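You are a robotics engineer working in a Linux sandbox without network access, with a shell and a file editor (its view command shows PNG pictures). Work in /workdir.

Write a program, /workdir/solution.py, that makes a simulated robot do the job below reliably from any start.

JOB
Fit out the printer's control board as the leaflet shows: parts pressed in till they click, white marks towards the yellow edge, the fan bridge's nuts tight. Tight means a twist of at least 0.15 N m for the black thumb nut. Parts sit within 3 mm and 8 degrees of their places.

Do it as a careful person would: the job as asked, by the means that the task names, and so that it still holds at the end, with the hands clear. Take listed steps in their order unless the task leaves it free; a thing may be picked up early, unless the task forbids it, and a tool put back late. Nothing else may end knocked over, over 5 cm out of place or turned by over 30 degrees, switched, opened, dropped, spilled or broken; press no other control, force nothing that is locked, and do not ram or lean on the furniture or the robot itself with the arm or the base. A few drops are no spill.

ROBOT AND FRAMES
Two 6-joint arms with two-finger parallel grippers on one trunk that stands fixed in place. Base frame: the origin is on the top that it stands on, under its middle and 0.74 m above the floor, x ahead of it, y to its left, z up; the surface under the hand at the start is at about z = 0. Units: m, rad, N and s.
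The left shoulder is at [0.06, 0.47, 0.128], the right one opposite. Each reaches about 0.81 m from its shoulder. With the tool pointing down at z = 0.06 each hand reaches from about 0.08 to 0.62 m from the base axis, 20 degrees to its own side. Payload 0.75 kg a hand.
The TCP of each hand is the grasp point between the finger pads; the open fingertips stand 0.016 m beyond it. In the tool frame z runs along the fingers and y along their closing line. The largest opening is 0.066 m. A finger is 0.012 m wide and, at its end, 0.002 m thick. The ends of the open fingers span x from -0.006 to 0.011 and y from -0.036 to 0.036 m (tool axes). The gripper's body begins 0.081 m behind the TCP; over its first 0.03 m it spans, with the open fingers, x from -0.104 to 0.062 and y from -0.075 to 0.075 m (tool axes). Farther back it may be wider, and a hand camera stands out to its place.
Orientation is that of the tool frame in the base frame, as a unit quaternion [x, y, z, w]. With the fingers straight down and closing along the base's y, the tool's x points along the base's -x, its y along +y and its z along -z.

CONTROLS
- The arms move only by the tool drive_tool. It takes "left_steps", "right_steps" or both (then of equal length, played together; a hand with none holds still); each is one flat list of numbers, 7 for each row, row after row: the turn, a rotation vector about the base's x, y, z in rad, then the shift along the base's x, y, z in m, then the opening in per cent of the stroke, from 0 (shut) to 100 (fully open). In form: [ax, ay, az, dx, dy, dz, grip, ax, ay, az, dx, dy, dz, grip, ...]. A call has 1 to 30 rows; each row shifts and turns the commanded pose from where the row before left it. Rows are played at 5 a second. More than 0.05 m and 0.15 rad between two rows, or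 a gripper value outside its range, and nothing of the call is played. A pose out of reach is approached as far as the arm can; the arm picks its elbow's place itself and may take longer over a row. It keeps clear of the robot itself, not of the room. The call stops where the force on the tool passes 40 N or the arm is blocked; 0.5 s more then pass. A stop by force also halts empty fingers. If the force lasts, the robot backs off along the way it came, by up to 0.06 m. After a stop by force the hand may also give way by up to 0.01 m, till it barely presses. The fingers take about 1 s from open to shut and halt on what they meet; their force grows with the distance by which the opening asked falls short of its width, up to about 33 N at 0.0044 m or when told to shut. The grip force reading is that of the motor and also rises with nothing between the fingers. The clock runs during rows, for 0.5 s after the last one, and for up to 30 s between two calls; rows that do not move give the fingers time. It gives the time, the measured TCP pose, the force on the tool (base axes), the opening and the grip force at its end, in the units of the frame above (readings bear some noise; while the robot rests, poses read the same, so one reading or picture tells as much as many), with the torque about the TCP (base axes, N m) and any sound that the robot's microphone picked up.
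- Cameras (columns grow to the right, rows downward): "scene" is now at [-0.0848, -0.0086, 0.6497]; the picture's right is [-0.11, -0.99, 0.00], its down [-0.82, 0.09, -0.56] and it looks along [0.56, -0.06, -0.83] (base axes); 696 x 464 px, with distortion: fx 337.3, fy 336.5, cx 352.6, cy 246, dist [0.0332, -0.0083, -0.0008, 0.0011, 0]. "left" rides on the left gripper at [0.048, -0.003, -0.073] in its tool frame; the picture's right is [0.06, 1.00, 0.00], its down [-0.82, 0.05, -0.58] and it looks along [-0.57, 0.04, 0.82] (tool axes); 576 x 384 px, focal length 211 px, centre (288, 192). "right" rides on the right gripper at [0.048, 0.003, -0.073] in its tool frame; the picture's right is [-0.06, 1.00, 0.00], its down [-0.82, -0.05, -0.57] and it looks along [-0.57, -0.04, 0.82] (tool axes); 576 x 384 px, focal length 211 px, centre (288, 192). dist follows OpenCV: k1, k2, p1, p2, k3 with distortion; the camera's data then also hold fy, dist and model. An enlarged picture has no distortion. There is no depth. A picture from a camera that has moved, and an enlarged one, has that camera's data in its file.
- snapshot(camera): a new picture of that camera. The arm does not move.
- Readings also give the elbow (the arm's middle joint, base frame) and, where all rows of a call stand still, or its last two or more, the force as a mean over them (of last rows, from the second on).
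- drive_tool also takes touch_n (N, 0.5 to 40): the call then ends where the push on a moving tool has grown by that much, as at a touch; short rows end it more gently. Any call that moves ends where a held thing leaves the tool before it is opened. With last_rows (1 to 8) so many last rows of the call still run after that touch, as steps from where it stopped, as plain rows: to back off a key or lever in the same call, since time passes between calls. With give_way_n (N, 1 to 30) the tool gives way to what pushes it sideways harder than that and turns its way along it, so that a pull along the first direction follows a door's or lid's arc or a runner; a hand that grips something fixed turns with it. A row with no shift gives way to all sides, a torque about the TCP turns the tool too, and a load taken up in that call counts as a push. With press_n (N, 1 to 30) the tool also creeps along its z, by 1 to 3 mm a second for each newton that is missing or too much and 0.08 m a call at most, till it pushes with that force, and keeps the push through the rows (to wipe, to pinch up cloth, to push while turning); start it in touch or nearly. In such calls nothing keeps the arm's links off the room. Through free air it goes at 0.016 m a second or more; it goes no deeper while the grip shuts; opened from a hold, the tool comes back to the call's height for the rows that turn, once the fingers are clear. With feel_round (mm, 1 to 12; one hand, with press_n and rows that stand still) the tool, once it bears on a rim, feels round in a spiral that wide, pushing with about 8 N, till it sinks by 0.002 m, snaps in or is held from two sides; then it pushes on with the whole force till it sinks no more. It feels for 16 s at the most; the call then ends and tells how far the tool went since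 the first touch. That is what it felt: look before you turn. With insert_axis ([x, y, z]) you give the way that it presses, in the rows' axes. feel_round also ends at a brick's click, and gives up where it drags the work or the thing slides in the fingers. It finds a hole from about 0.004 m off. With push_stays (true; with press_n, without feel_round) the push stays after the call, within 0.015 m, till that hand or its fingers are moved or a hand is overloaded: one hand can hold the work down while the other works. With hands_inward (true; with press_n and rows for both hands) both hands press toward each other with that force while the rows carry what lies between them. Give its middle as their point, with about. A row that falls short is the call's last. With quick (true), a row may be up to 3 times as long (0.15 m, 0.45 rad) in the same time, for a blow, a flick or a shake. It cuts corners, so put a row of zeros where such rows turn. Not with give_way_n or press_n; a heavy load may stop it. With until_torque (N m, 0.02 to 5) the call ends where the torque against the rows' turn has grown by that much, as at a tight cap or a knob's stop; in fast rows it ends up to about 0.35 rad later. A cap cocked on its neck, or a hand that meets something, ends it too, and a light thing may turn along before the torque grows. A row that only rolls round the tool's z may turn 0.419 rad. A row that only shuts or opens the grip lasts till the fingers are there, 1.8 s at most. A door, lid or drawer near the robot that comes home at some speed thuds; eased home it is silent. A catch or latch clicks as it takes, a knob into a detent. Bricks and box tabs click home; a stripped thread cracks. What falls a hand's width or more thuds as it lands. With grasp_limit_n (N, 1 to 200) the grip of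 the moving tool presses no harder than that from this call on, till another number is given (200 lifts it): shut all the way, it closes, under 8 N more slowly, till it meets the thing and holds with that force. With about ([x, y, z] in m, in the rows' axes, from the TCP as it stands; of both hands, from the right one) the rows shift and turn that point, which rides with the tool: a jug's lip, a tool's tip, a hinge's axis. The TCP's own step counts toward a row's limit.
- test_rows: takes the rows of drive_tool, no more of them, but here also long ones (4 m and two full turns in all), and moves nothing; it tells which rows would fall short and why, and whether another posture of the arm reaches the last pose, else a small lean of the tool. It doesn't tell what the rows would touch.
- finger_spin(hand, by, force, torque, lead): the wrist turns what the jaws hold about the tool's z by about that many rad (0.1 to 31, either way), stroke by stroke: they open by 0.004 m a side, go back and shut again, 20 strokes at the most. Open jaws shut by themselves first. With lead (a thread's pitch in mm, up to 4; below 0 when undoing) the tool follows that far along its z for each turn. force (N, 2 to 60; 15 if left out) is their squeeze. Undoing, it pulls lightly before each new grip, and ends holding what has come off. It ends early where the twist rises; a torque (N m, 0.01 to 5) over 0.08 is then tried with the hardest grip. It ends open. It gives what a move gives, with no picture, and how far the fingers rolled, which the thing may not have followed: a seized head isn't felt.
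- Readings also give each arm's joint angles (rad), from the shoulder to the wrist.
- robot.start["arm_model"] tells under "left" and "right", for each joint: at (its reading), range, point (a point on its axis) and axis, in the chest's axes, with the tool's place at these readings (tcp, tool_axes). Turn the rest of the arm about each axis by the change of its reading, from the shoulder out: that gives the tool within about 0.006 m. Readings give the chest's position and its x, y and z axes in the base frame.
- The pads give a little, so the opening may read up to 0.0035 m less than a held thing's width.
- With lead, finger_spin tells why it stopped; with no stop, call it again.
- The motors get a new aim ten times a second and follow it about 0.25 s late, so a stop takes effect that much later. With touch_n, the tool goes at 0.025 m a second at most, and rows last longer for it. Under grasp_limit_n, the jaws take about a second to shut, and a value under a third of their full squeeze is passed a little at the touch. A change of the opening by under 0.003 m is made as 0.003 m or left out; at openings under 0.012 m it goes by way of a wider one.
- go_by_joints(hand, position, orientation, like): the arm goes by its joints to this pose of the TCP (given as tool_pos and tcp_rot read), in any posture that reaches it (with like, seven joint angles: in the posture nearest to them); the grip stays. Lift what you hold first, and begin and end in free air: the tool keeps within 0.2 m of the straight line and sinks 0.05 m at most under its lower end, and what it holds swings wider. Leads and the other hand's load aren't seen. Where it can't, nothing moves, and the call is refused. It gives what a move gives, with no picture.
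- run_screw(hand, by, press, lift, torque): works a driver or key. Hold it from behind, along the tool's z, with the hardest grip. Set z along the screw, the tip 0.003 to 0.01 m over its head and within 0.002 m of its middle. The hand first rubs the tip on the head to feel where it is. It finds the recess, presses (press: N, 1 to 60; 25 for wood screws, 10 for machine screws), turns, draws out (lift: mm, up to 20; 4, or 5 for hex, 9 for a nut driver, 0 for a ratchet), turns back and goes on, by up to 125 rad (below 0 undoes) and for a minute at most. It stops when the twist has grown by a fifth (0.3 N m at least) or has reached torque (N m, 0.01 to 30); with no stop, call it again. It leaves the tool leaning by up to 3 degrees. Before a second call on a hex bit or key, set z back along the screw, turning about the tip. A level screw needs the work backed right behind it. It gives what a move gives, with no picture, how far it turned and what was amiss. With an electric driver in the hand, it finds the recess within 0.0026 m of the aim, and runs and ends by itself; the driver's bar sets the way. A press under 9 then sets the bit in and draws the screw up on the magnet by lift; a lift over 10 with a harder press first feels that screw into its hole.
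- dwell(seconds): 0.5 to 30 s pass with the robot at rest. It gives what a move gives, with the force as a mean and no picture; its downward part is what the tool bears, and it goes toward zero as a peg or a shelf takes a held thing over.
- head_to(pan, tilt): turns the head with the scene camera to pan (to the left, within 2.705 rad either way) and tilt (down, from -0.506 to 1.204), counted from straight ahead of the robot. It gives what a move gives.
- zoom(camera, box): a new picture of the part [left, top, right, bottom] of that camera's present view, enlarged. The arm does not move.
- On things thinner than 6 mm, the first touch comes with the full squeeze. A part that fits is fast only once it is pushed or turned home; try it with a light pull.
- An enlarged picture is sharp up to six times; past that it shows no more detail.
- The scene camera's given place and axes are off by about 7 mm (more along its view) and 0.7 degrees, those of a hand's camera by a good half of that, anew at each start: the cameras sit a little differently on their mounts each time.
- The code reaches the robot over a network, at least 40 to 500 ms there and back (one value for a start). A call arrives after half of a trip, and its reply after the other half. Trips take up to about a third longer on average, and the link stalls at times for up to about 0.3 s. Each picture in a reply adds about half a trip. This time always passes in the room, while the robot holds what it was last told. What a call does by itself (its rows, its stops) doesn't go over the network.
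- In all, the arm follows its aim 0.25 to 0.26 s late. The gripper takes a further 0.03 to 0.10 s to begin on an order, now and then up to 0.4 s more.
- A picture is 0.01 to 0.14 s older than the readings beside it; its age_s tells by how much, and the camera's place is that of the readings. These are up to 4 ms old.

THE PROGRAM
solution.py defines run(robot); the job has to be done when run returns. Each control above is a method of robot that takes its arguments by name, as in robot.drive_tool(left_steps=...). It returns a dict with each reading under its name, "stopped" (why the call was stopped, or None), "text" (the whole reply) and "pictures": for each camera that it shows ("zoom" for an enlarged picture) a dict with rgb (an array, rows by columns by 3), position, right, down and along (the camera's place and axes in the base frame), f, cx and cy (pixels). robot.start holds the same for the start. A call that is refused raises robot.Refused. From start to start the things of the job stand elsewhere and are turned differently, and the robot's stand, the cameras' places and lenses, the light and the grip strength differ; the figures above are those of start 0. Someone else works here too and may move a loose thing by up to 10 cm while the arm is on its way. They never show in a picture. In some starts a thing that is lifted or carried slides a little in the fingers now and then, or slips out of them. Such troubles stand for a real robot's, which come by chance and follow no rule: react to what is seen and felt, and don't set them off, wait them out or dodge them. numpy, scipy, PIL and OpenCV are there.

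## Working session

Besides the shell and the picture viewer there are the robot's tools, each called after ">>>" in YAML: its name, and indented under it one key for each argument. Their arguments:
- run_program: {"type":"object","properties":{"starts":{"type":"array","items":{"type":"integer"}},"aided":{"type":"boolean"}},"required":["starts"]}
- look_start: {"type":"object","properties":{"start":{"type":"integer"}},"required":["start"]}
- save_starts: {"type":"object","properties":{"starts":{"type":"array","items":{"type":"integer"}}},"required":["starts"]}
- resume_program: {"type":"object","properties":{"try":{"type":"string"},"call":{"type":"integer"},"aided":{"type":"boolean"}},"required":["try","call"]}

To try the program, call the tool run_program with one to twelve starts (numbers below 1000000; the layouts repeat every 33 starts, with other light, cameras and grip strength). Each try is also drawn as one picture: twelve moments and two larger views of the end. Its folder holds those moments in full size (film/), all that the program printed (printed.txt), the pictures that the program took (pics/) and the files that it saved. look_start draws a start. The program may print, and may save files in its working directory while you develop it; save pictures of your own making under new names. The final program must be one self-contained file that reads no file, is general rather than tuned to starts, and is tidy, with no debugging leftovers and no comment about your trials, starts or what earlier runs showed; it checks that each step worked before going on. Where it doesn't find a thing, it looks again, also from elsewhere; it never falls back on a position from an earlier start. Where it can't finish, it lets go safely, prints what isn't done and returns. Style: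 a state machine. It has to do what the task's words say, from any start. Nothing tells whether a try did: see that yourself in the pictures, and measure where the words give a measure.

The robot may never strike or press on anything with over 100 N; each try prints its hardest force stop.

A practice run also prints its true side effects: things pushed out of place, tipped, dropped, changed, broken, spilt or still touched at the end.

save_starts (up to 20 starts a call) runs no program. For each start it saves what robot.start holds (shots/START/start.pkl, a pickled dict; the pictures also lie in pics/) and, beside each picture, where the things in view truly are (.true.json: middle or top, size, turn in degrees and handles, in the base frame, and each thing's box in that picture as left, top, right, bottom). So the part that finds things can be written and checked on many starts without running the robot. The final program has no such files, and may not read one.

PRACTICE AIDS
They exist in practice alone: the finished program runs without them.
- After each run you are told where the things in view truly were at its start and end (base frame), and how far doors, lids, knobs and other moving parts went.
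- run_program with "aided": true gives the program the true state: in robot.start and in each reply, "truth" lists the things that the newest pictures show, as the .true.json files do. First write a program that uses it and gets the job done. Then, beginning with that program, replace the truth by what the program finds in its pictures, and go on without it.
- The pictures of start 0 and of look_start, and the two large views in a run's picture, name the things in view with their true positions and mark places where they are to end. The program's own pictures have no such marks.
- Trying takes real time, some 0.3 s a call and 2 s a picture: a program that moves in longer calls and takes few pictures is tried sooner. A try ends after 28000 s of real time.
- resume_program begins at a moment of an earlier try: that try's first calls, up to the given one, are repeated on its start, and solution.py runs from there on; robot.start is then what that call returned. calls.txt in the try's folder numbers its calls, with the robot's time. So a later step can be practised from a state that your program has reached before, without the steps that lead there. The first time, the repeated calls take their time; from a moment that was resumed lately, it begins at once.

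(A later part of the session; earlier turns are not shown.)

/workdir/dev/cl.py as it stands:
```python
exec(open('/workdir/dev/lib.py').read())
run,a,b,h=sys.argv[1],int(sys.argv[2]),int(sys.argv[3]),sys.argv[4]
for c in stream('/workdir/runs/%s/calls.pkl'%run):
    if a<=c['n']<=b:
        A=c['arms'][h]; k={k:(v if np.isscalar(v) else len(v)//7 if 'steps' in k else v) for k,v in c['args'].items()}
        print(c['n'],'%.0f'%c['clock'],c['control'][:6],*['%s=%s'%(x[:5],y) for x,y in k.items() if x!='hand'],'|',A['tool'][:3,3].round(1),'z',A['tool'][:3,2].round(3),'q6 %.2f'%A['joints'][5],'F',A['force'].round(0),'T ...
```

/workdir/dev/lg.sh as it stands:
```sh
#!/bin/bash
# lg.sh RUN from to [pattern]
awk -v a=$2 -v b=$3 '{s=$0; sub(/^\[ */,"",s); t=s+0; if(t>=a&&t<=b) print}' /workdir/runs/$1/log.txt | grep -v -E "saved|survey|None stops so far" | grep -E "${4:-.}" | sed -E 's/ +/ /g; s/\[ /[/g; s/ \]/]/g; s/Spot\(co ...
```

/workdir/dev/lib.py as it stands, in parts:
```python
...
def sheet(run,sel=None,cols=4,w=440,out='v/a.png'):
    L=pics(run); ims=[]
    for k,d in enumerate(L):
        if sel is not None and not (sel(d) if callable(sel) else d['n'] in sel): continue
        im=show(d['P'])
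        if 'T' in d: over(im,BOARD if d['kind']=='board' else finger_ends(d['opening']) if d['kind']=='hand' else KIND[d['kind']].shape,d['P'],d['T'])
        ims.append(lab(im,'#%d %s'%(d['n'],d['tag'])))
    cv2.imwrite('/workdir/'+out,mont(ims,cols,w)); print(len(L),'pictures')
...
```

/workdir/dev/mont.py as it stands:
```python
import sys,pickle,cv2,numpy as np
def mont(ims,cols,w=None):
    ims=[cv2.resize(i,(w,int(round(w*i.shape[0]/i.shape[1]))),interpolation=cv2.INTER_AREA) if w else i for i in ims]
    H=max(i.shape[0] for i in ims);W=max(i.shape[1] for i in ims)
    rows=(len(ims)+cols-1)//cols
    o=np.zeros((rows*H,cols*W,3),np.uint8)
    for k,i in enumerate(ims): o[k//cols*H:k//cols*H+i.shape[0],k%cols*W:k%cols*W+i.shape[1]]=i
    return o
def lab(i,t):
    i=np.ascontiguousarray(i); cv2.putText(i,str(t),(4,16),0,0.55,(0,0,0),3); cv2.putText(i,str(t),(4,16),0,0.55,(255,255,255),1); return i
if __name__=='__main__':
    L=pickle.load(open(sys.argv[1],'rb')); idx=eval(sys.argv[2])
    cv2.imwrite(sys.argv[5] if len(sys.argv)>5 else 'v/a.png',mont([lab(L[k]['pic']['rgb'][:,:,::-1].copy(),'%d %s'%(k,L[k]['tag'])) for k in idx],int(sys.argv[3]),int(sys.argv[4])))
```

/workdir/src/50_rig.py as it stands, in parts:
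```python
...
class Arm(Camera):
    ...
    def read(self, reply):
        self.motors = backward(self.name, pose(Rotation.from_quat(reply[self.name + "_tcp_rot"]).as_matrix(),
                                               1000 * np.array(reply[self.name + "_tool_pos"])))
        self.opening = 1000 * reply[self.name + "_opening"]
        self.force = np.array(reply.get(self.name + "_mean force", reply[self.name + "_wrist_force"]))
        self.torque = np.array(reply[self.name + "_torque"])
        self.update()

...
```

>>> run_program:
  starts: [52,58,59,61,62,63,64,65]
  aided: true

```text
start 52: the program ran to its end; ended at 2160 s after 1346 calls; force stops 0; side effects: none; picture: runs/040_start52/film.png
truly, at the start (base frame, m): fan bridge middle [0.46, 0.231, 0.016], turned 103.0 degrees; blue driver module middle [0.387, 0.312, 0.016], turned 55.0 degrees; blue driver module middle [0.386, 0.19, 0.016], turned -55.0 degrees; gold driver module middle [0.337, 0.186, 0.016], turned -17.0 degrees; gold driver module middle [0.305, 0.228, 0.016], turned -140.0 degrees; red driver module middle [0.328, 0.082, 0.016], turned -7.0 degrees; processor module middle [0.341, 0.338, 0.009], turned -33.0 degrees; wireless module middle [0.353, 0.135, 0.015], turned 42.0 degrees; plug-in relay middle [0.26, 0.363, 0.008], turned 98.0 degrees; plug-in relay middle [0.19, 0.232, 0.015], turned -81.0 degrees; red fuse middle [0.305, -0.458, 0.003], turned -87.0 degrees; blue fuse middle [0.283, -0.423, 0.008], turned -90.0 degrees; yellow fuse middle [0.25, -0.322, 0.011], turned -61.0 degrees; green terminal block middle [0.201, -0.348, 0.015], turned -61.0 degrees; green terminal block middle [0.329, -0.349, 0.015], turned 49.0 degrees;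 orange terminal block middle [0.17, -0.25, 0.007], turned 105.0 degrees
truly, at the end (base frame, m): fan bridge middle [0.37, -0.052, 0.103], turned 86.0 degrees; blue driver module middle [0.376, 0.011, 0.076], turned -94.0 degrees; blue driver module middle [0.373, -0.021, 0.076], turned -95.0 degrees; gold driver module middle [0.368, -0.085, 0.076], turned -94.0 degrees; gold driver module middle [0.371, -0.053, 0.076], turned -94.0 degrees; red driver module middle [0.366, -0.117, 0.076], turned -94.0 degrees; processor module middle [0.331, -0.002, 0.071], turned -94.0 degrees; wireless module middle [0.327, -0.052, 0.072], turned -95.0 degrees; plug-in relay middle [0.321, -0.13, 0.08], turned 86.0 degrees; plug-in relay middle [0.323, -0.093, 0.08], turned 85.0 degrees; red fuse middle [0.29, 0.044, 0.074], turned 85.0 degrees; blue fuse middle [0.289, 0.022, 0.074], turned 86.0 degrees; yellow fuse middle [0.286, 0.0, 0.074], turned -94.0 degrees; green terminal block middle [0.285, -0.03, 0.075], turned -95.0 degrees; green terminal block middle [0.282, -0.059, 0.075], turned -95.0 degrees; orange terminal block middle [0.277, -0.13, 0.075], turned -94.0 degrees
pick: the processor is not as it was
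pick: the processor is not as it was
put_down: the thumb nut had to be set down

start 58: the program ran to its end; ended at 2217 s after 1286 calls; force stops 1, the hardest at 40 N; side effects: none; picture: runs/040_start58/film.png
truly, at the start (base frame, m): fan bridge middle [0.435, 0.095, 0.016], turned -90.0 degrees; blue driver module middle [0.374, 0.074, 0.016], turned -167.0 degrees; blue driver module middle [0.36, 0.135, 0.02], turned -90.0 degrees; gold driver module middle [0.319, 0.074, 0.016], turned 139.0 degrees; gold driver module middle [0.338, 0.239, 0.009], turned 96.0 degrees; red driver module middle [0.36, 0.0, 0.02], turned -90.0 degrees; processor module middle [0.498, 0.108, 0.007], turned 95.0 degrees; wireless module middle [0.323, 0.032, 0.015], turned -175.0 degrees; plug-in relay middle [0.222, 0.222, 0.016], turned 11.0 degrees; plug-in relay middle [0.216, 0.087, 0.016], turned 42.0 degrees; red fuse middle [0.214, -0.452, 0.011], turned 131.0 degrees; blue fuse middle [0.225, -0.515, 0.011], turned -86.0 degrees; yellow fuse middle [0.31, -0.589, 0.003], turned -58.0 degrees; green terminal block middle [0.206, -0.348, 0.015], turned -87.0 degrees; green terminal block middle [0.205, -0.573, 0.007], turned -154.0 degrees; orange terminal block middle [0.364, -0.511, 0.015], turned -45.0 degrees
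truly, at the end (base frame, m): fan bridge middle [0.379, -0.151, 0.103], turned -90.0 degrees; blue driver module middle [0.379, -0.087, 0.076], turned -90.0 degrees; blue driver module middle [0.379, -0.119, 0.076], turned -89.0 degrees; gold driver module middle [0.379, -0.151, 0.076], turned -90.0 degrees; gold driver module middle [0.379, -0.183, 0.076], turned -90.0 degrees; red driver module middle [0.379, -0.215, 0.076], turned -90.0 degrees; processor module middle [0.335, -0.103, 0.071], turned -90.0 degrees; wireless module middle [0.335, -0.154, 0.071], turned -90.0 degrees; plug-in relay middle [0.335, -0.232, 0.08], turned -90.0 degrees; plug-in relay middle [0.335, -0.195, 0.08], turned 89.0 degrees; red fuse middle [0.291, -0.061, 0.074], turned 89.0 degrees; blue fuse middle [0.291, -0.083, 0.074], turned -90.0 degrees; yellow fuse middle [0.291, -0.105, 0.074], turned 90.0 degrees; green terminal block middle [0.291, -0.164, 0.075], turned -90.0 degrees; green terminal block middle [0.291, -0.135, 0.075], turned -90.0 degrees; orange terminal block middle [0.291, -0.235, 0.075], turned -90.0 degrees
put_down: the processor had to be set down
hand_over: the green terminal block is not as it was
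hand_over: the green terminal block is not as it was
put_down: the fan bridge had to be set down

start 59: the program ran to its end; ended at 1994 s after 1310 calls; force stops 0; side effects: none; picture: runs/040_start59/film.png
truly, at the start (base frame, m): fan bridge middle [0.435, 0.245, 0.016], turned -90.0 degrees; blue driver module middle [0.36, 0.33, 0.02], turned -90.0 degrees; blue driver module middle [0.304, 0.335, 0.016], turned 21.0 degrees; gold driver module middle [0.356, 0.181, 0.016], turned -128.0 degrees; gold driver module middle [0.313, 0.146, 0.016], turned 28.0 degrees; red driver module middle [0.301, 0.27, 0.016], turned -122.0 degrees; processor module middle [0.496, 0.307, 0.007], turned -92.0 degrees; wireless module middle [0.363, 0.276, 0.015], turned 35.0 degrees; plug-in relay middle [0.253, 0.404, 0.008], turned -12.0 degrees; plug-in relay middle [0.177, 0.173, 0.008], turned -124.0 degrees; red fuse middle [0.366, -0.358, 0.011], turned 5.0 degrees; blue fuse middle [0.067, -0.304, 0.003], turned -126.0 degrees; yellow fuse middle [0.347, -0.401, 0.003], turned 170.0 degrees; green terminal block middle [0.224, -0.261, 0.015], turned -144.0 degrees; green terminal block middle [0.033, -0.211, 0.007], turned 157.0 degrees; orange terminal block middle [0.115, -0.207, 0.007], turned -75.0 degrees
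truly, at the end (base frame, m): fan bridge middle [0.378, 0.01, 0.103], turned 93.0 degrees; blue driver module middle [0.377, 0.041, 0.076], turned -87.0 degrees; blue driver module middle [0.375, 0.073, 0.076], turned -87.0 degrees; gold driver module middle [0.381, -0.023, 0.075], turned -87.0 degrees; gold driver module middle [0.379, 0.009, 0.076], turned -87.0 degrees; red driver module middle [0.382, -0.055, 0.076], turned -87.0 degrees; processor module middle [0.332, 0.054, 0.071], turned -87.0 degrees; wireless module middle [0.335, 0.004, 0.071], turned -87.0 degrees; plug-in relay middle [0.337, -0.038, 0.08], turned 94.0 degrees; plug-in relay middle [0.34, -0.075, 0.08], turned -87.0 degrees; red fuse middle [0.285, 0.093, 0.074], turned -87.0 degrees; blue fuse middle [0.286, 0.072, 0.074], turned 94.0 degrees; yellow fuse middle [0.288, 0.05, 0.074], turned 93.0 degrees; green terminal block middle [0.292, -0.009, 0.075], turned -87.0 degrees; green terminal block middle [0.29, 0.02, 0.075], turned -87.0 degrees; orange terminal block middle [0.294, -0.043, 0.075], turned -87.0 degrees
put_down: the thumb nut had to be set down

start 61: the program ran to its end; ended at 2115 s after 1247 calls; force stops 1, the hardest at 41 N; side effects: none; picture: runs/040_start61/film.png
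truly, at the start (base frame, m): fan bridge middle [0.435, 0.245, 0.016], turned -90.0 degrees; blue driver module middle [0.295, 0.171, 0.016], turned 28.0 degrees; blue driver module middle [0.384, 0.33, 0.016], turned -13.0 degrees; gold driver module middle [0.337, 0.352, 0.016], turned 67.0 degrees; gold driver module middle [0.36, 0.195, 0.02], turned -90.0 degrees; red driver module middle [0.307, 0.302, 0.016], turned 72.0 degrees; processor module middle [0.35, 0.242, 0.015], turned -41.0 degrees; wireless module middle [0.3, 0.225, 0.015], turned -90.0 degrees; plug-in relay middle [0.32, 0.48, 0.008], turned 174.0 degrees; plug-in relay middle [0.185, 0.212, 0.013], turned -41.0 degrees; red fuse middle [0.251, -0.367, 0.011], turned -113.0 degrees; blue fuse middle [0.337, -0.14, 0.011], turned 40.0 degrees; yellow fuse middle [0.111, -0.296, 0.003], turned -24.0 degrees; green terminal block middle [0.203, -0.401, 0.007], turned 40.0 degrees; green terminal block middle [0.339, -0.381, 0.007], turned 101.0 degrees; orange terminal block middle [0.278, -0.173, 0.015], turned -72.0 degrees
truly, at the end (base frame, m): fan bridge middle [0.378, -0.001, 0.103], turned 89.0 degrees; blue driver module middle [0.379, 0.062, 0.076], turned -91.0 degrees; blue driver module middle [0.378, 0.03, 0.076], turned -92.0 degrees; gold driver module middle [0.377, -0.034, 0.076], turned -92.0 degrees; gold driver module middle [0.378, -0.001, 0.076], turned -92.0 degrees; red driver module middle [0.376, -0.066, 0.076], turned -92.0 degrees; processor module middle [0.335, 0.048, 0.071], turned -91.0 degrees; wireless module middle [0.334, -0.003, 0.072], turned -91.0 degrees; plug-in relay middle [0.331, -0.081, 0.08], turned 89.0 degrees; plug-in relay middle [0.332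, -0.044, 0.08], turned 88.0 degrees; red fuse middle [0.292, 0.091, 0.074], turned 88.0 degrees; blue fuse middle [0.291, 0.069, 0.075], turned 89.0 degrees; yellow fuse middle [0.291, 0.047, 0.074], turned 87.0 degrees; green terminal block middle [0.29, 0.017, 0.075], turned -92.0 degrees; green terminal block middle [0.289, -0.012, 0.075], turned -91.0 degrees; orange terminal block middle [0.289, -0.046, 0.075], turned -92.0 degrees
hand_over: the thumb nut is not as it was
put_down: the thumb nut had to be set down

start 62: the program ran to its end; ended at 3020 s after 1550 calls; force stops 1, the hardest at 40 N; side effects: none; picture: runs/040_start62/film.png
truly, at the start (base frame, m): fan bridge middle [0.435, 0.245, 0.016], turned -90.0 degrees; blue driver module middle [0.305, 0.187, 0.016], turned 147.0 degrees; blue driver module middle [0.351, 0.145, 0.016], turned 112.0 degrees; gold driver module middle [0.484, 0.348, 0.016], turned -67.0 degrees; gold driver module middle [0.347, 0.221, 0.016], turned -159.0 degrees; red driver module middle [0.322, 0.294, 0.016], turned -111.0 degrees; processor module middle [0.32, 0.377, 0.013], turned -46.0 degrees; wireless module middle [0.3, 0.225, 0.015], turned -90.0 degrees; plug-in relay middle [0.113, 0.296, 0.008], turned 51.0 degrees; plug-in relay middle [0.257, 0.166, 0.016], turned 39.0 degrees; red fuse middle [0.367, -0.391, 0.003], turned -121.0 degrees; blue fuse middle [0.247, -0.381, 0.003], turned -178.0 degrees; yellow fuse middle [0.149, -0.311, 0.003], turned -25.0 degrees; green terminal block middle [0.234, -0.423, 0.007], turned 55.0 degrees; green terminal block middle [0.354, -0.359, 0.015], turned 43.0 degrees; orange terminal block middle [0.204, -0.274, 0.015],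 turned 98.0 degrees
truly, at the end (base frame, m): fan bridge middle [0.376, -0.001, 0.103], turned 89.0 degrees; blue driver module middle [0.377, 0.03, 0.075], turned -91.0 degrees; blue driver module middle [0.377, 0.062, 0.076], turned -91.0 degrees; gold driver module middle [0.375, -0.034, 0.076], turned -91.0 degrees; gold driver module middle [0.376, -0.002, 0.076], turned -91.0 degrees; red driver module middle [0.374, -0.066, 0.076], turned -91.0 degrees; processor module middle [0.333, 0.048, 0.071], turned -91.0 degrees; wireless module middle [0.332, -0.003, 0.072], turned -91.0 degrees; plug-in relay middle [0.33, -0.082, 0.08], turned -92.0 degrees; plug-in relay middle [0.33, -0.044, 0.08], turned -92.0 degrees; red fuse middle [0.29, 0.09, 0.074], turned 87.0 degrees; blue fuse middle [0.289, 0.068, 0.074], turned -91.0 degrees; yellow fuse middle [0.288, 0.046, 0.074], turned -91.0 degrees; green terminal block middle [0.288, 0.016, 0.075], turned -91.0 degrees; green terminal block middle [0.288, -0.013, 0.075], turned -92.0 degrees; orange terminal block middle [0.286, -0.083, 0.075], turned -91.0 degrees
hand_over: the blue driver is not as it was
check: the gold driver does not sit home
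insert: a pose is out of reach
hand_over: the stick is not as it was
pick: a fingertip meets something on its way to the blue fuse
pick: a fingertip meets something on its way to the blue fuse
pick: a fingertip meets something on its way to the blue fuse
pick: a fingertip meets something on its way to the blue fuse
pick: the blue fuse was missed
inspect: the blue fuse has slipped out
hand_over: the green terminal block is not as it was
screw: the nut is off its stud
screw: the nut is off its stud
hand_over: the thumb nut is not as it was

start 63: the program ran to its end; ended at 1819 s after 1172 calls; force stops 0; side effects: none; picture: runs/040_start63/film.png
truly, at the start (base frame, m): fan bridge middle [0.435, 0.245, 0.016], turned -90.0 degrees; blue driver module middle [0.39, 0.329, 0.016], turned 90.0 degrees; blue driver module middle [0.342, 0.244, 0.016], turned -18.0 degrees; gold driver module middle [0.302, 0.156, 0.016], turned 139.0 degrees; gold driver module middle [0.36, 0.195, 0.02], turned -90.0 degrees; red driver module middle [0.505, 0.278, 0.009], turned -8.0 degrees; processor module middle [0.334, 0.344, 0.015], turned -74.0 degrees; wireless module middle [0.3, 0.225, 0.015], turned -90.0 degrees; plug-in relay middle [0.207, 0.408, 0.008], turned 138.0 degrees; plug-in relay middle [0.207, 0.23, 0.016], turned 52.0 degrees; red fuse middle [0.257, -0.261, 0.011], turned 163.0 degrees; blue fuse middle [0.331, -0.151, 0.011], turned -175.0 degrees; yellow fuse middle [0.219, -0.446, 0.003], turned -54.0 degrees; green terminal block middle [0.203, -0.13, 0.015], turned 17.0 degrees; green terminal block middle [0.215, -0.288, 0.015], turned -20.0 degrees; orange terminal block middle [0.253, -0.368, 0.015], turned 15.0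 degrees
truly, at the end (base frame, m): fan bridge middle [0.375, 0.004, 0.103], turned -89.0 degrees; blue driver module middle [0.374, 0.036, 0.076], turned -89.0 degrees; blue driver module middle [0.374, 0.068, 0.076], turned -89.0 degrees; gold driver module middle [0.376, -0.028, 0.076], turned -89.0 degrees; gold driver module middle [0.375, 0.004, 0.076], turned -89.0 degrees; red driver module middle [0.376, -0.06, 0.076], turned -89.0 degrees; processor module middle [0.33, 0.051, 0.071], turned -89.0 degrees; wireless module middle [0.331, 0.0, 0.071], turned -89.0 degrees; plug-in relay middle [0.333, -0.078, 0.08], turned 91.0 degrees; plug-in relay middle [0.332, -0.041, 0.08], turned 91.0 degrees; red fuse middle [0.285, 0.092, 0.074], turned 92.0 degrees; blue fuse middle [0.286, 0.07, 0.074], turned 90.0 degrees; yellow fuse middle [0.286, 0.048, 0.074], turned -89.0 degrees; green terminal block middle [0.287, 0.018, 0.075], turned -89.0 degrees; green terminal block middle [0.287, -0.011, 0.075], turned -89.0 degrees; orange terminal block middle [0.289, -0.082, 0.075], turned -89.0 degrees
pick: the fan bridge is not where it was
put_down: the thumb nut had to be set down

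start 64: the program ran to its end; ended at 2347 s after 1481 calls; force stops 1, the hardest at 40 N; side effects: none; picture: runs/040_start64/film.png
truly, at the start (base frame, m): fan bridge middle [0.435, 0.195, 0.016], turned -90.0 degrees; blue driver module middle [0.498, 0.184, 0.01], turned 5.0 degrees; blue driver module middle [0.36, 0.235, 0.02], turned -90.0 degrees; gold driver module middle [0.352, 0.192, 0.016], turned -45.0 degrees; gold driver module middle [0.31, 0.157, 0.016], turned -3.0 degrees; red driver module middle [0.306, 0.113, 0.016], turned -147.0 degrees; processor module middle [0.3, 0.255, 0.015], turned -90.0 degrees; wireless module middle [0.309, 0.335, 0.007], turned -86.0 degrees; plug-in relay middle [0.217, 0.245, 0.016], turned -157.0 degrees; plug-in relay middle [0.108, 0.106, 0.008], turned -90.0 degrees; red fuse middle [0.105, -0.254, 0.003], turned -49.0 degrees; blue fuse middle [0.274, -0.476, 0.003], turned 64.0 degrees; yellow fuse middle [0.161, -0.38, 0.003], turned 12.0 degrees; green terminal block middle [0.147, -0.234, 0.007], turned -77.0 degrees; green terminal block middle [0.322, -0.308, 0.015], turned 3.0 degrees; orange terminal block middle [0.355, -0.367, 0.015], turned 62.0 degrees
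truly, at the end (base frame, m): fan bridge middle [0.368, -0.042, 0.103], turned -89.0 degrees; blue driver module middle [0.368, 0.021, 0.076], turned -90.0 degrees; blue driver module middle [0.368, -0.011, 0.076], turned -89.0 degrees; gold driver module middle [0.369, -0.075, 0.075], turned -89.0 degrees; gold driver module middle [0.369, -0.043, 0.076], turned -89.0 degrees; red driver module middle [0.37, -0.107, 0.076], turned -89.0 degrees; processor module middle [0.325, 0.005, 0.072], turned -89.0 degrees; wireless module middle [0.325, -0.047, 0.071], turned -89.0 degrees; plug-in relay middle [0.325, -0.088, 0.08], turned -89.0 degrees; plug-in relay middle [0.326, -0.125, 0.08], turned -89.0 degrees; red fuse middle [0.28, 0.046, 0.074], turned 91.0 degrees; blue fuse middle [0.28, 0.024, 0.074], turned -90.0 degrees; yellow fuse middle [0.28, 0.002, 0.074], turned 90.0 degrees; green terminal block middle [0.281, -0.057, 0.075], turned -89.0 degrees; green terminal block middle [0.281, -0.028, 0.075], turned -90.0 degrees; orange terminal block middle [0.282, -0.091, 0.075], turned -89.0 degrees
check: the wireless module does not sit home
put_down: the thumb nut had to be set down

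start 65: the program ran to its end; ended at 1953 s after 1259 calls; force stops 0; side effects: none; picture: runs/040_start65/film.png
truly, at the start (base frame, m): fan bridge middle [0.435, 0.145, 0.016], turned -90.0 degrees; blue driver module middle [0.364, 0.104, 0.016], turned 99.0 degrees; blue driver module middle [0.338, 0.263, 0.016], turned 102.0 degrees; gold driver module middle [0.324, 0.349, 0.012], turned 146.0 degrees; gold driver module middle [0.486, 0.235, 0.016], turned -94.0 degrees; red driver module middle [0.377, 0.213, 0.016], turned -107.0 degrees; processor module middle [0.306, 0.115, 0.015], turned -2.0 degrees; wireless module middle [0.302, 0.067, 0.015], turned 154.0 degrees; plug-in relay middle [0.125, 0.286, 0.008], turned 117.0 degrees; plug-in relay middle [0.255, 0.147, 0.016], turned -159.0 degrees; red fuse middle [0.371, -0.553, 0.003], turned -36.0 degrees; blue fuse middle [0.349, -0.297, 0.011], turned -171.0 degrees; yellow fuse middle [0.191, -0.342, 0.009], turned 171.0 degrees; green terminal block middle [0.357, -0.502, 0.007], turned -132.0 degrees; green terminal block middle [0.356, -0.236, 0.015], turned -119.0 degrees; orange terminal block middle [0.082, -0.292, 0.007], turned -24.0 degrees
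truly, at the end (base frame, m): fan bridge middle [0.376, -0.097, 0.103], turned -88.0 degrees; blue driver module middle [0.375, -0.066, 0.076], turned -88.0 degrees; blue driver module middle [0.373, -0.034, 0.076], turned -88.0 degrees; gold driver module middle [0.376, -0.098, 0.076], turned -88.0 degrees; gold driver module middle [0.377, -0.13, 0.075], turned -88.0 degrees; red driver module middle [0.378, -0.162, 0.076], turned -88.0 degrees; processor module middle [0.33, -0.051, 0.072], turned -88.0 degrees; wireless module middle [0.332, -0.103, 0.071], turned -88.0 degrees; plug-in relay middle [0.335, -0.18, 0.08], turned 93.0 degrees; plug-in relay middle [0.334, -0.143, 0.08], turned 92.0 degrees; red fuse middle [0.285, -0.011, 0.074], turned 93.0 degrees; blue fuse middle [0.285, -0.033, 0.074], turned 93.0 degrees; yellow fuse middle [0.286, -0.055, 0.074], turned 91.0 degrees; green terminal block middle [0.288, -0.085, 0.075], turned -88.0 degrees; green terminal block middle [0.289, -0.114, 0.075], turned -87.0 degrees; orange terminal block middle [0.292, -0.185, 0.075], turned -88.0 degrees
insert: drive_tool was refused: row 1 steps farther than a row can; nothing moved
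pick: a fingertip meets something on its way to the thumb nut
```

```bash
cd /workdir; for r in runs/040_*; do echo "$r $(grep END $r/log.txt | cut -c1-70)"; grep -B3 "STATE check_nut" $r/log.txt | grep roll | sed -E 's/.* T ([-0-9.]+).*/T \1/' | tr '\n' ' '; grep -A3 "STATE check_nut" $r/log.txt | grep placed | sed -E 's/ +/ /g; s/.*\] \[(.*)\] board.*/ nut \1;/' | tr '\n' ' '; echo; done; grep -n -B12 "was refused" runs/040_start65/log.txt | sed -E 's/ +/ /g; s/\[ /[/g; s/ \]/]/g; s/^[0-9]+[-:]//' | cut -c1-190
```

```text
runs/040_start52 [2160 #1345] END clicks 17 todo 0 cpu 89 mem 420
T 0.31 T 0.33 T 0.27 T 0.32  nut  0.72 -0.42 -0.23;  nut -0.71 -0.06 1.28; 
runs/040_start58 [2216 #1285] END clicks 17 todo 0 cpu 87 mem 438
T 0.33 T 0.30 T 0.32 T 0.40  nut 0.06 0.39 1.08;  nut -0.1 0.41 1.2 ; 
runs/040_start59 [1994 #1309] END clicks 17 todo 0 cpu 95 mem 428
T 0.31 T 0.37 T 0.26 T 0.33  nut -0.98 -0.17 -1.1 ;  nut  0.05 -0.3 2.29; 
runs/040_start61 [2114 #1246] END clicks 17 todo 0 cpu 85 mem 377
T 0.28 T 0.28 T 0.29 T 0.27  nut -0.2 -0.21 1.64;  nut  0.58 -0.34 1.35; 
runs/040_start62 [3019 #1549] END clicks 17 todo 0 cpu 110 mem 479
T 0.29 T 0.33 T 0.29 T 0.28  nut  0.2 -0.36 1.27;  nut  0.49 -0.42 0.95; 
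runs/040_start63 [1818 #1171] END clicks 17 todo 0 cpu 83 mem 435
T 0.37 T 0.45 T 0.29 T 0.27  nut -0.16 0.8 1.32;  nut  0.1 -0.17 1.72; 
runs/040_start64 [2346 #1480] END clicks 17 todo 0 cpu 117 mem 431
T 0.27 T 0.27 T 0.31 T 0.35  nut -0.28 0.19 -0.23;  nut  0.71 -0.24 1.83; 
runs/040_start65 [1952 #1257] END clicks 17 todo 0 cpu 79 mem 446
T 0.30 T 0.32 T 0.28 T 0.32  nut -0.72 -0.94 -0.36;  nut -0.53 0.85 -0.13; 
[340 #206] push 4 F [2.13 2.36 15.03] turn [0.01 -0.21 -0.01] end [0.97 -0.22 0.37] open 11.9
[340 #206] landed
[340 #207] watch right gold driver OK e 0.58 c 0.95 seen 200 sure 196 turned 13.8 side 0.7 depth -1.2 (raw +0.5 0.4deg) sd 0.8
[340 #207] sight e 0.84 seen 483 board off [0.01 -0.36 0.07] [-0.24 -0.13 -0.83] => turn [-0.09 13.58 -0.03] end [-2.86 -0.04 1.46]
[344 #210] lifted True [-4.94 0.01 8.03]
[344 #211] watch right gold driver OK e 0.61 c 0.92 seen 199 sure 196 turned 0.3 side 0.0 depth 0.0 (raw -0.2 0.2deg) sd 0.7
[344 #211] sight e 0.83 seen 464 board off [-0.01 -0.4 0.1] [-0.24 0.13 -0.92] => turn [-0.75 14.21 -0.21] end [-4.85 -0.3 8.11]
[347 #213] settled True [-0.01 -0.38 0.11 -0.19 0.03 0.94]
[350 #216] push 4 F [1.94 2.36 10.73] turn [-0.22 0.43 0.08] end [-1.89 -0.28 -3.53] open 11.9
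[350 #216] landed
[350 #217] watch right gold driver OK e 0.69 c 0.89 seen 164 sure 196 turned 12.3 side 0.8 depth 0.1 (raw +0.7 0.8deg) sd 0.6
[350 #217] sight e 0.82 seen 467 board off [-0.05 0.33 -0.03] [-0.4 -0.04 -1.19] => turn [-0.1 -12.64 0.16] end [1.44 -0.09 -2.56]
[350 #217] TROUBLE drive_tool was refused: row 1 steps farther than a row can; nothing moved
```

```bash
cd /workdir && grep TROUBLE runs/040_start62/log.txt | cut -c1-100
```

```text
[ 183 #83] TROUBLE the blue driver is not as it was
[ 545 #268] TROUBLE the gold driver does not sit home
[ 998 #518] TROUBLE a pose is out of reach
[1066 #546] TROUBLE the stick is not as it was
[1473 #755] TROUBLE a fingertip meets something on its way to the blue fuse
[1491 #763] TROUBLE a fingertip meets something on its way to the blue fuse
[1503 #770] TROUBLE a fingertip meets something on its way to the blue fuse
[1520 #778] TROUBLE a fingertip meets something on its way to the blue fuse
[1545 #792] TROUBLE the blue fuse was missed
[1575 #807] TROUBLE the blue fuse has slipped out
[1825 #935] TROUBLE the green terminal block is not as it was
[2375 #1221] TROUBLE the nut is off its stud
[2412 #1244] TROUBLE the nut is off its stud
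[2791 #1431] TROUBLE the thumb nut is not as it was
```

```bash
cd /workdir && W=160 dev/lg.sh 040_start62 1455 1600 "first|watch|afloat|settled|grip|TROUBLE|next|examine|locate"; W=150 dev/lg.sh 040_start62 2320 2500 "STATE|sight|placed|roll|TROUBLE|lifted|first|next|push"
```

```text
[1455 #748] first grasp right z [0. 1. 0.] y [0. 0. 1.] tip [0. 1.7 2.95] w 19.2 c 2.28 lean 1 slant 0
[1467 #752] watch right blue fuse OK e 0.79 c 1.00 seen 109 sure 0 turned 1.0 side 1.0 depth 0.1 (raw -0.1 0.2deg) sd 1.0
[1467 #752] afloat 1.5 -> 1.7
[1469 #753] settled True [-0.4 -0.01 -0.21 -0.58 0.99 0.42]
[1473 #755] TROUBLE a fingertip meets something on its way to the blue fuse
[1476 #757] first grasp right z [0. 1. 0.] y [0. 0. -1.] tip [0. 0.5 2.95] w 19.2 c 2.83 lean 0 slant 0
[1485 #760] watch right blue fuse OK e 0.72 c 1.00 seen 112 sure 0 turned 0.3 side 0.6 depth -0.7 (raw -0.2 0.1deg) sd 1.2
[1485 #760] afloat 2.5 -> 1.8
[1487 #761] settled True [0.17 -0.21 -0.15 -0.44 0.31 -0.34]
[1491 #763] TROUBLE a fingertip meets something on its way to the blue fuse
[1494 #765] first grasp right z [0. 1. 0.] y [0. 0. -1.] tip [0. 0.5 2.95] w 19.2 c 3.55 lean 1 slant 0
[1498 #768] watch right blue fuse OK e 0.79 c 1.00 seen 112 sure 0 turned 0.2 side 0.2 depth -1.0 (raw -0.2 0.0deg) sd 1.2
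[1498 #768] afloat 2.3 -> 1.4
[1498 #768] settled True [0.3 0.01 0.17 -0.34 -0.58 -2.5]
[1503 #770] TROUBLE a fingertip meets something on its way to the blue fuse
[1505 #772] first grasp right z [0. 1. 0.] y [0. 0. 1.] tip [0. 0.5 2.95] w 19.2 c 3.47 lean 1 slant 0
[1514 #775] watch right blue fuse OK e 0.76 c 1.00 seen 110 sure 0 turned 1.4 side 0.7 depth -1.3 (raw -0.3 0.2deg) sd 1.2
[1514 #775] afloat 1.9 -> 2.1
[1516 #776] settled True [0.02 -0.06 0.2 -0.38 -0.46 0.65]
[1520 #778] TROUBLE a fingertip meets something on its way to the blue fuse
[1522 #780] first grasp right z [-0.5 0.87 0.] y [0. 0. -1.] tip [4.13 -0.75 2.95] w 19.2 c 3.95 lean 30 slant 0
[1533 #784] watch right blue fuse OK e 0.84 c 1.00 seen 102 sure 0 turned 0.9 side 1.6 depth -0.2 (raw -0.0 0.0deg) sd 1.2
[1533 #784] afloat 1.7 -> 1.0
[1535 #785] settled True [-0.07 -0.12 0.42 -0.42 -0.27 -0.47]
[1540 #789] settled False [0.24 0.05 0.32 0.23 0.44 -11.31]
[1541 #790] grip right 0.0 -> 0.0
[1543 #791] grip right 31.2 -> 31.0
[1545 #792] TROUBLE the blue fuse was missed
[1550 #796] examine 'blue', ([256.57, -379.3 , 10.]), area=228.0)
[1554 #799] locate blue fuse e 0.84 c 0.96 seen 113 score 421 [254.33 -378.86 8.23] tilt 91
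[1554 #799] first grasp right z [0. -1. 0.] y [1. 0. 0.] tip [0. -0.5 9.47] w 19.0 c 2.50 lean 1 slant -14
[1562 #802] watch right blue fuse OK e 0.76 c 1.00 seen 147 sure 0 turned 0.4 side 0.9 depth 0.3 (raw -0.1 0.2deg) sd 0.9
[1562 #802] afloat 2.0 -> 1.9
[1564 #803] settled True [-0.23 -0.09 0.34 0.17 0.25 0.36]
[1565 #804] settled True [-0.25 -0.01 -0.18 0.14 0.16 -0.65]
[1573 #806] grip right 0.0 -> 8.1
[1575 #807] TROUBLE the blue fuse has slipped out
[1581 #811] examine 'blue', ([264.9 , -376.76, 10.]), area=250.0)
[1586 #814] locate blue fuse e 0.71 c 1.00 seen 143 score 425 [258.29 -378.83 7.36] tilt 89
[1586 #814] first grasp right z [0. 1. 0.] y [0. 0. -1.] tip [0. 1.7 2.95] w 19.2 c 3.68 lean 1 slant 0
[1593 #817] watch right blue fuse OK e 0.68 c 0.98 seen 112 sure 0 turned 0.8 side 1.3 depth -0.4 (raw -0.3 0.2deg) sd 1.0
[1593 #817] afloat 2.5 -> 2.0
[1595 #818] settled True [-0.25 0.02 -0.27 0.43 -0.28 0.22]
[1598 #820] settled True [-0.01 -0.02 -0.08 -0.45 0.51 0.24]
[2339 #1197] STATE inspect thumb nut cpu 83
[2339 #1198] next grasp (0.2) None | held z [-0.01 -0.02 -1.] y [-0.58 -0.82 0.02] tip [3.37 -2.53 2.83] w 24.1 c 0.00
[2339 #1198] STATE start_nut thumb nut cpu 83
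[2347 #1201] sight e 0.57 seen 513 board off [0.06 -0.4 -0.3] [-0.32 0.19 2.59] => turn [-0.14 0.57 0.] end [-1.33 -1.44 11.57]
[2358 #1208] push 4 F [1.4 1.08 10.06] turn [-0.01 -0.38 -0.1] end [0.19 0.31 6.24] open 22.9
[2358 #1209] sight e 0.63 seen 500 board off [-0.43 -1.06 -0.47] [-1.36 0.33 0.23] => turn [0.84 0.48 -0.18] end [1.24 -0.73 8.65]
[2368 #1215] lifted False [1.6 0.37 11.08]
[2368 #1215] STATE screw thumb nut cpu 85
[2375 #1220] roll -0.46 True q6 -2.69 T 0.00 F [-1.6 -2.1 -1.8] tcp [381.94 -97.44 136.68] lean 0.5 elbow 1.16
[2375 #1221] placed e 0.63 [-5.35 30.51 -2.17] [2.98 -1.08 5.9] board [340.05 0.4]
[2375 #1221] TROUBLE the nut is off its stud
[2375 #1221] STATE recover thumb nut cpu 86
[2380 #1224] STATE pick thumb nut cpu 86
[2380 #1224] first grasp right z [0.5 0. -0.87] y [0. 1. 0.] tip [-1.73 0. 4.1] w 23.8 c 0.28 lean 7 slant 0
[2398 #1234] sight e 0.68 seen 344 board off [-0.37 -0.05 -0.37] [0.02 -0.09 -0.53] => turn [-16.25 28.29 33.01] end [1.23 0.69 6.98]
[2404 #1238] lifted False [2.11 1.35 9.8]
[2404 #1238] STATE screw thumb nut cpu 87
[2412 #1243] roll -3.08 True q6 -2.69 T 0.00 F [-2. -2.1 -0.6] tcp [381.35 -97.02 136.03] lean 1.3 elbow 1.15
[2412 #1244] placed e 0.64 [-17.76 49.72 24.7] [2.07 0.69 8.53] board [340.69 0.57]
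[2412 #1244] TROUBLE the nut is off its stud
[2412 #1244] STATE recover thumb nut cpu 87
[2418 #1247] STATE pick thumb nut cpu 87
[2418 #1247] first grasp right z [0.7 0.51 -0.5] y [-0.59 0.81 0.] tip [3.04 2.21 9.03] w 23.8 c 0.42 lean 24 slant 0
[2435 #1257] sight e 0.62 seen 953 board off [-0.44 0.02 -0.16] [-0.42 -0.77 1.58] => turn [-20.97 52.55 20.77] end [2.08 0.22 9.84]
[2442 #1262] lifted True [2.12 -1.01 19.42]
[2445 #1263] STATE inspect thumb nut cpu 89
[2445 #1264] next grasp (2.6) z [-0.22 0.67 0.71] y [0.95 0.31 0.] tip [-0.45 1.39 8.96] w 23.8 c 1.63 | held z [0.76 0.49 -0.44] y [-0.56 0.83 -0.03]
[2445 #1264] STATE hand_over thumb nut cpu 90
[2475 #1278] STATE inspect thumb nut cpu 91
[2475 #1279] next grasp (1.4) z [0. 0. -1.] y [0. -1. 0.] tip [3.2 0. 4.1] w 23.8 c 0.22 | held z [-0.24 0.68 0.7] y [0.94 0.33 0.01] tip [-0.39 1.01 
[2475 #1279] STATE hand_over thumb nut cpu 91
```

```bash
cd /workdir && W=150 dev/lg.sh 040_start62 2358 2369 ; W=150 dev/lg.sh 040_start62 2398 2405; python3 dev/cl.py 040_start62 1208 1216 right | cut -c1-170; grep -h "risen" runs/0{37,39,40}_*/log.txt | sed -E 's/.*risen //' | awk '{print $1}' | sort | uniq -c; grep -h -A1 "risen True" runs/0{37,39,40}_*/log.txt | sed -E 's/ +/ /g' | cut -c1-90; cat > /tmp/a.py <<'E'
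exec(open('/workdir/dev/lib.py').read())
sheet('040_start62',lambda d:d['n'] in (752,784,802,1209,1221,1244) and d['tag']!='board',3,480)
E
python3 /tmp/a.py
```

```text
[2358 #1208] push 4 F [1.4 1.08 10.06] turn [-0.01 -0.38 -0.1] end [0.19 0.31 6.24] open 22.9
[2358 #1208] landed
[2358 #1209] watch right thumb nut OK e 0.61 c 0.97 seen 186 sure 236 turned 0.7 side 0.3 depth -0.2 (raw +0.1 0.8deg) sd 1.0
[2358 #1209] sight e 0.63 seen 500 board off [-0.43 -1.06 -0.47] [-1.36 0.33 0.23] => turn [0.84 0.48 -0.18] end [1.24 -0.73 8.65]
[2362 #1212] risen False e 0.61
[2365 #1214] risen True e 0.65
[2368 #1215] lifted False [1.6 0.37 11.08]
[2368 #1215] STATE screw thumb nut cpu 85
[2398 #1233] grip right 0.0 -> 22.3
[2398 #1234] watch right thumb nut OK e 0.51 c 0.97 seen 160 sure 166 turned 1.2 side 0.9 depth -0.3 (raw +0.3 0.5deg) sd 1.2
[2398 #1234] sight e 0.68 seen 344 board off [-0.37 -0.05 -0.37] [0.02 -0.09 -0.53] => turn [-16.25 28.29 33.01] end [1.23 0.69 6.98]
[2402 #1237] risen True e 0.71
[2404 #1238] lifted False [2.11 1.35 9.8]
[2404 #1238] STATE screw thumb nut cpu 87
1208 2358 drive_ right=3 | [385.9 -94.6 127.5] z [ 0.01 -0.01 -1.  ] q6 -2.28 F [ 1.  1. 10.] T 0.03 o 22.9 
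1210 2360 drive_ right=2 | [385.8 -94.5 127.5] z [ 0.01 -0.01 -1.  ] q6 -2.28 F [ 1.  1. -3.] T 0.03 o 22.9 
1211 2362 drive_ right=3 | [383.7 -95.  130.4] z [ 0.01 -0.02 -1.  ] q6 -2.28 F [-0. -1. -3.] T -0.03 o 22.9 
1213 2365 drive_ right=4 | [384.1 -94.7 136.4] z [ 0.01 -0.02 -1.  ] q6 -2.28 F [-0. -0. -3.] T -0.03 o 22.9 
1215 2368 drive_ right=5 | [385.5 -93.5 129.9] z [ 0.02 -0.01 -1.  ] q6 -2.28 F [4. 4. 1.] T 0.02 o 22.9 
1216 2369 drive_ right=2 | [386.1 -93.9 129.1] z [ 0.02 -0.01 -1.  ] q6 -2.28 F [1. 1. 0.] T -0.01 o 22.9 
     89 False
     14 True
[ 165 #100] risen True e 0.70
[ 167 #101] lifted False [ 1.84 -4.95 -0.84]
--
[2658 #1273] risen True e 0.57
[2661 #1274] lifted False [ 2.7 -7.19 7.93]
--
[2603 #1748] risen True e 0.62
[2605 #1749] reply drive_tool None stops so far: 2, the hardest at 40 N
--
[ 283 #164] risen True e 0.76
[ 285 #165] reply drive_tool None stops so far: 1, the hardest at 40 N
--
[ 448 #278] risen True e 0.76
[ 449 #279] reply drive_tool None stops so far: 1, the hardest at 40 N
--
[2920 #1523] risen True e 0.24
[2923 #1524] reply drive_tool None stops so far: 3, the hardest at 42 N
--
[ 242 #147] risen True e 0.63
[ 244 #148] lifted False [-0.8 -5.07 -4.99]
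--
[1801 #1109] risen True e 0.70
[1804 #1110] lifted False [-0.27 0.83 10.36]
--
[1851 #1207] risen True e 0.67
[1853 #1208] lifted False [ 0.58 -2.06 8.09]
--
[1886 #1235] risen True e 0.65
[1887 #1236] lifted False [-0.71 -0.16 6.26]
--
[ 501 #240] risen True e 0.72
[ 503 #241] lifted False [-0.69 -4.36 -4.79]
--
[2365 #1214] risen True e 0.65
[2368 #1215] lifted False [ 1.6 0.37 11.08]
--
[2402 #1237] risen True e 0.71
[2404 #1238] lifted False [2.11 1.35 9.8 ]
--
[2195 #1380] risen True e 0.65
[2197 #1381] lifted False [2.4 1.07 7.7 ]
365 pictures
```

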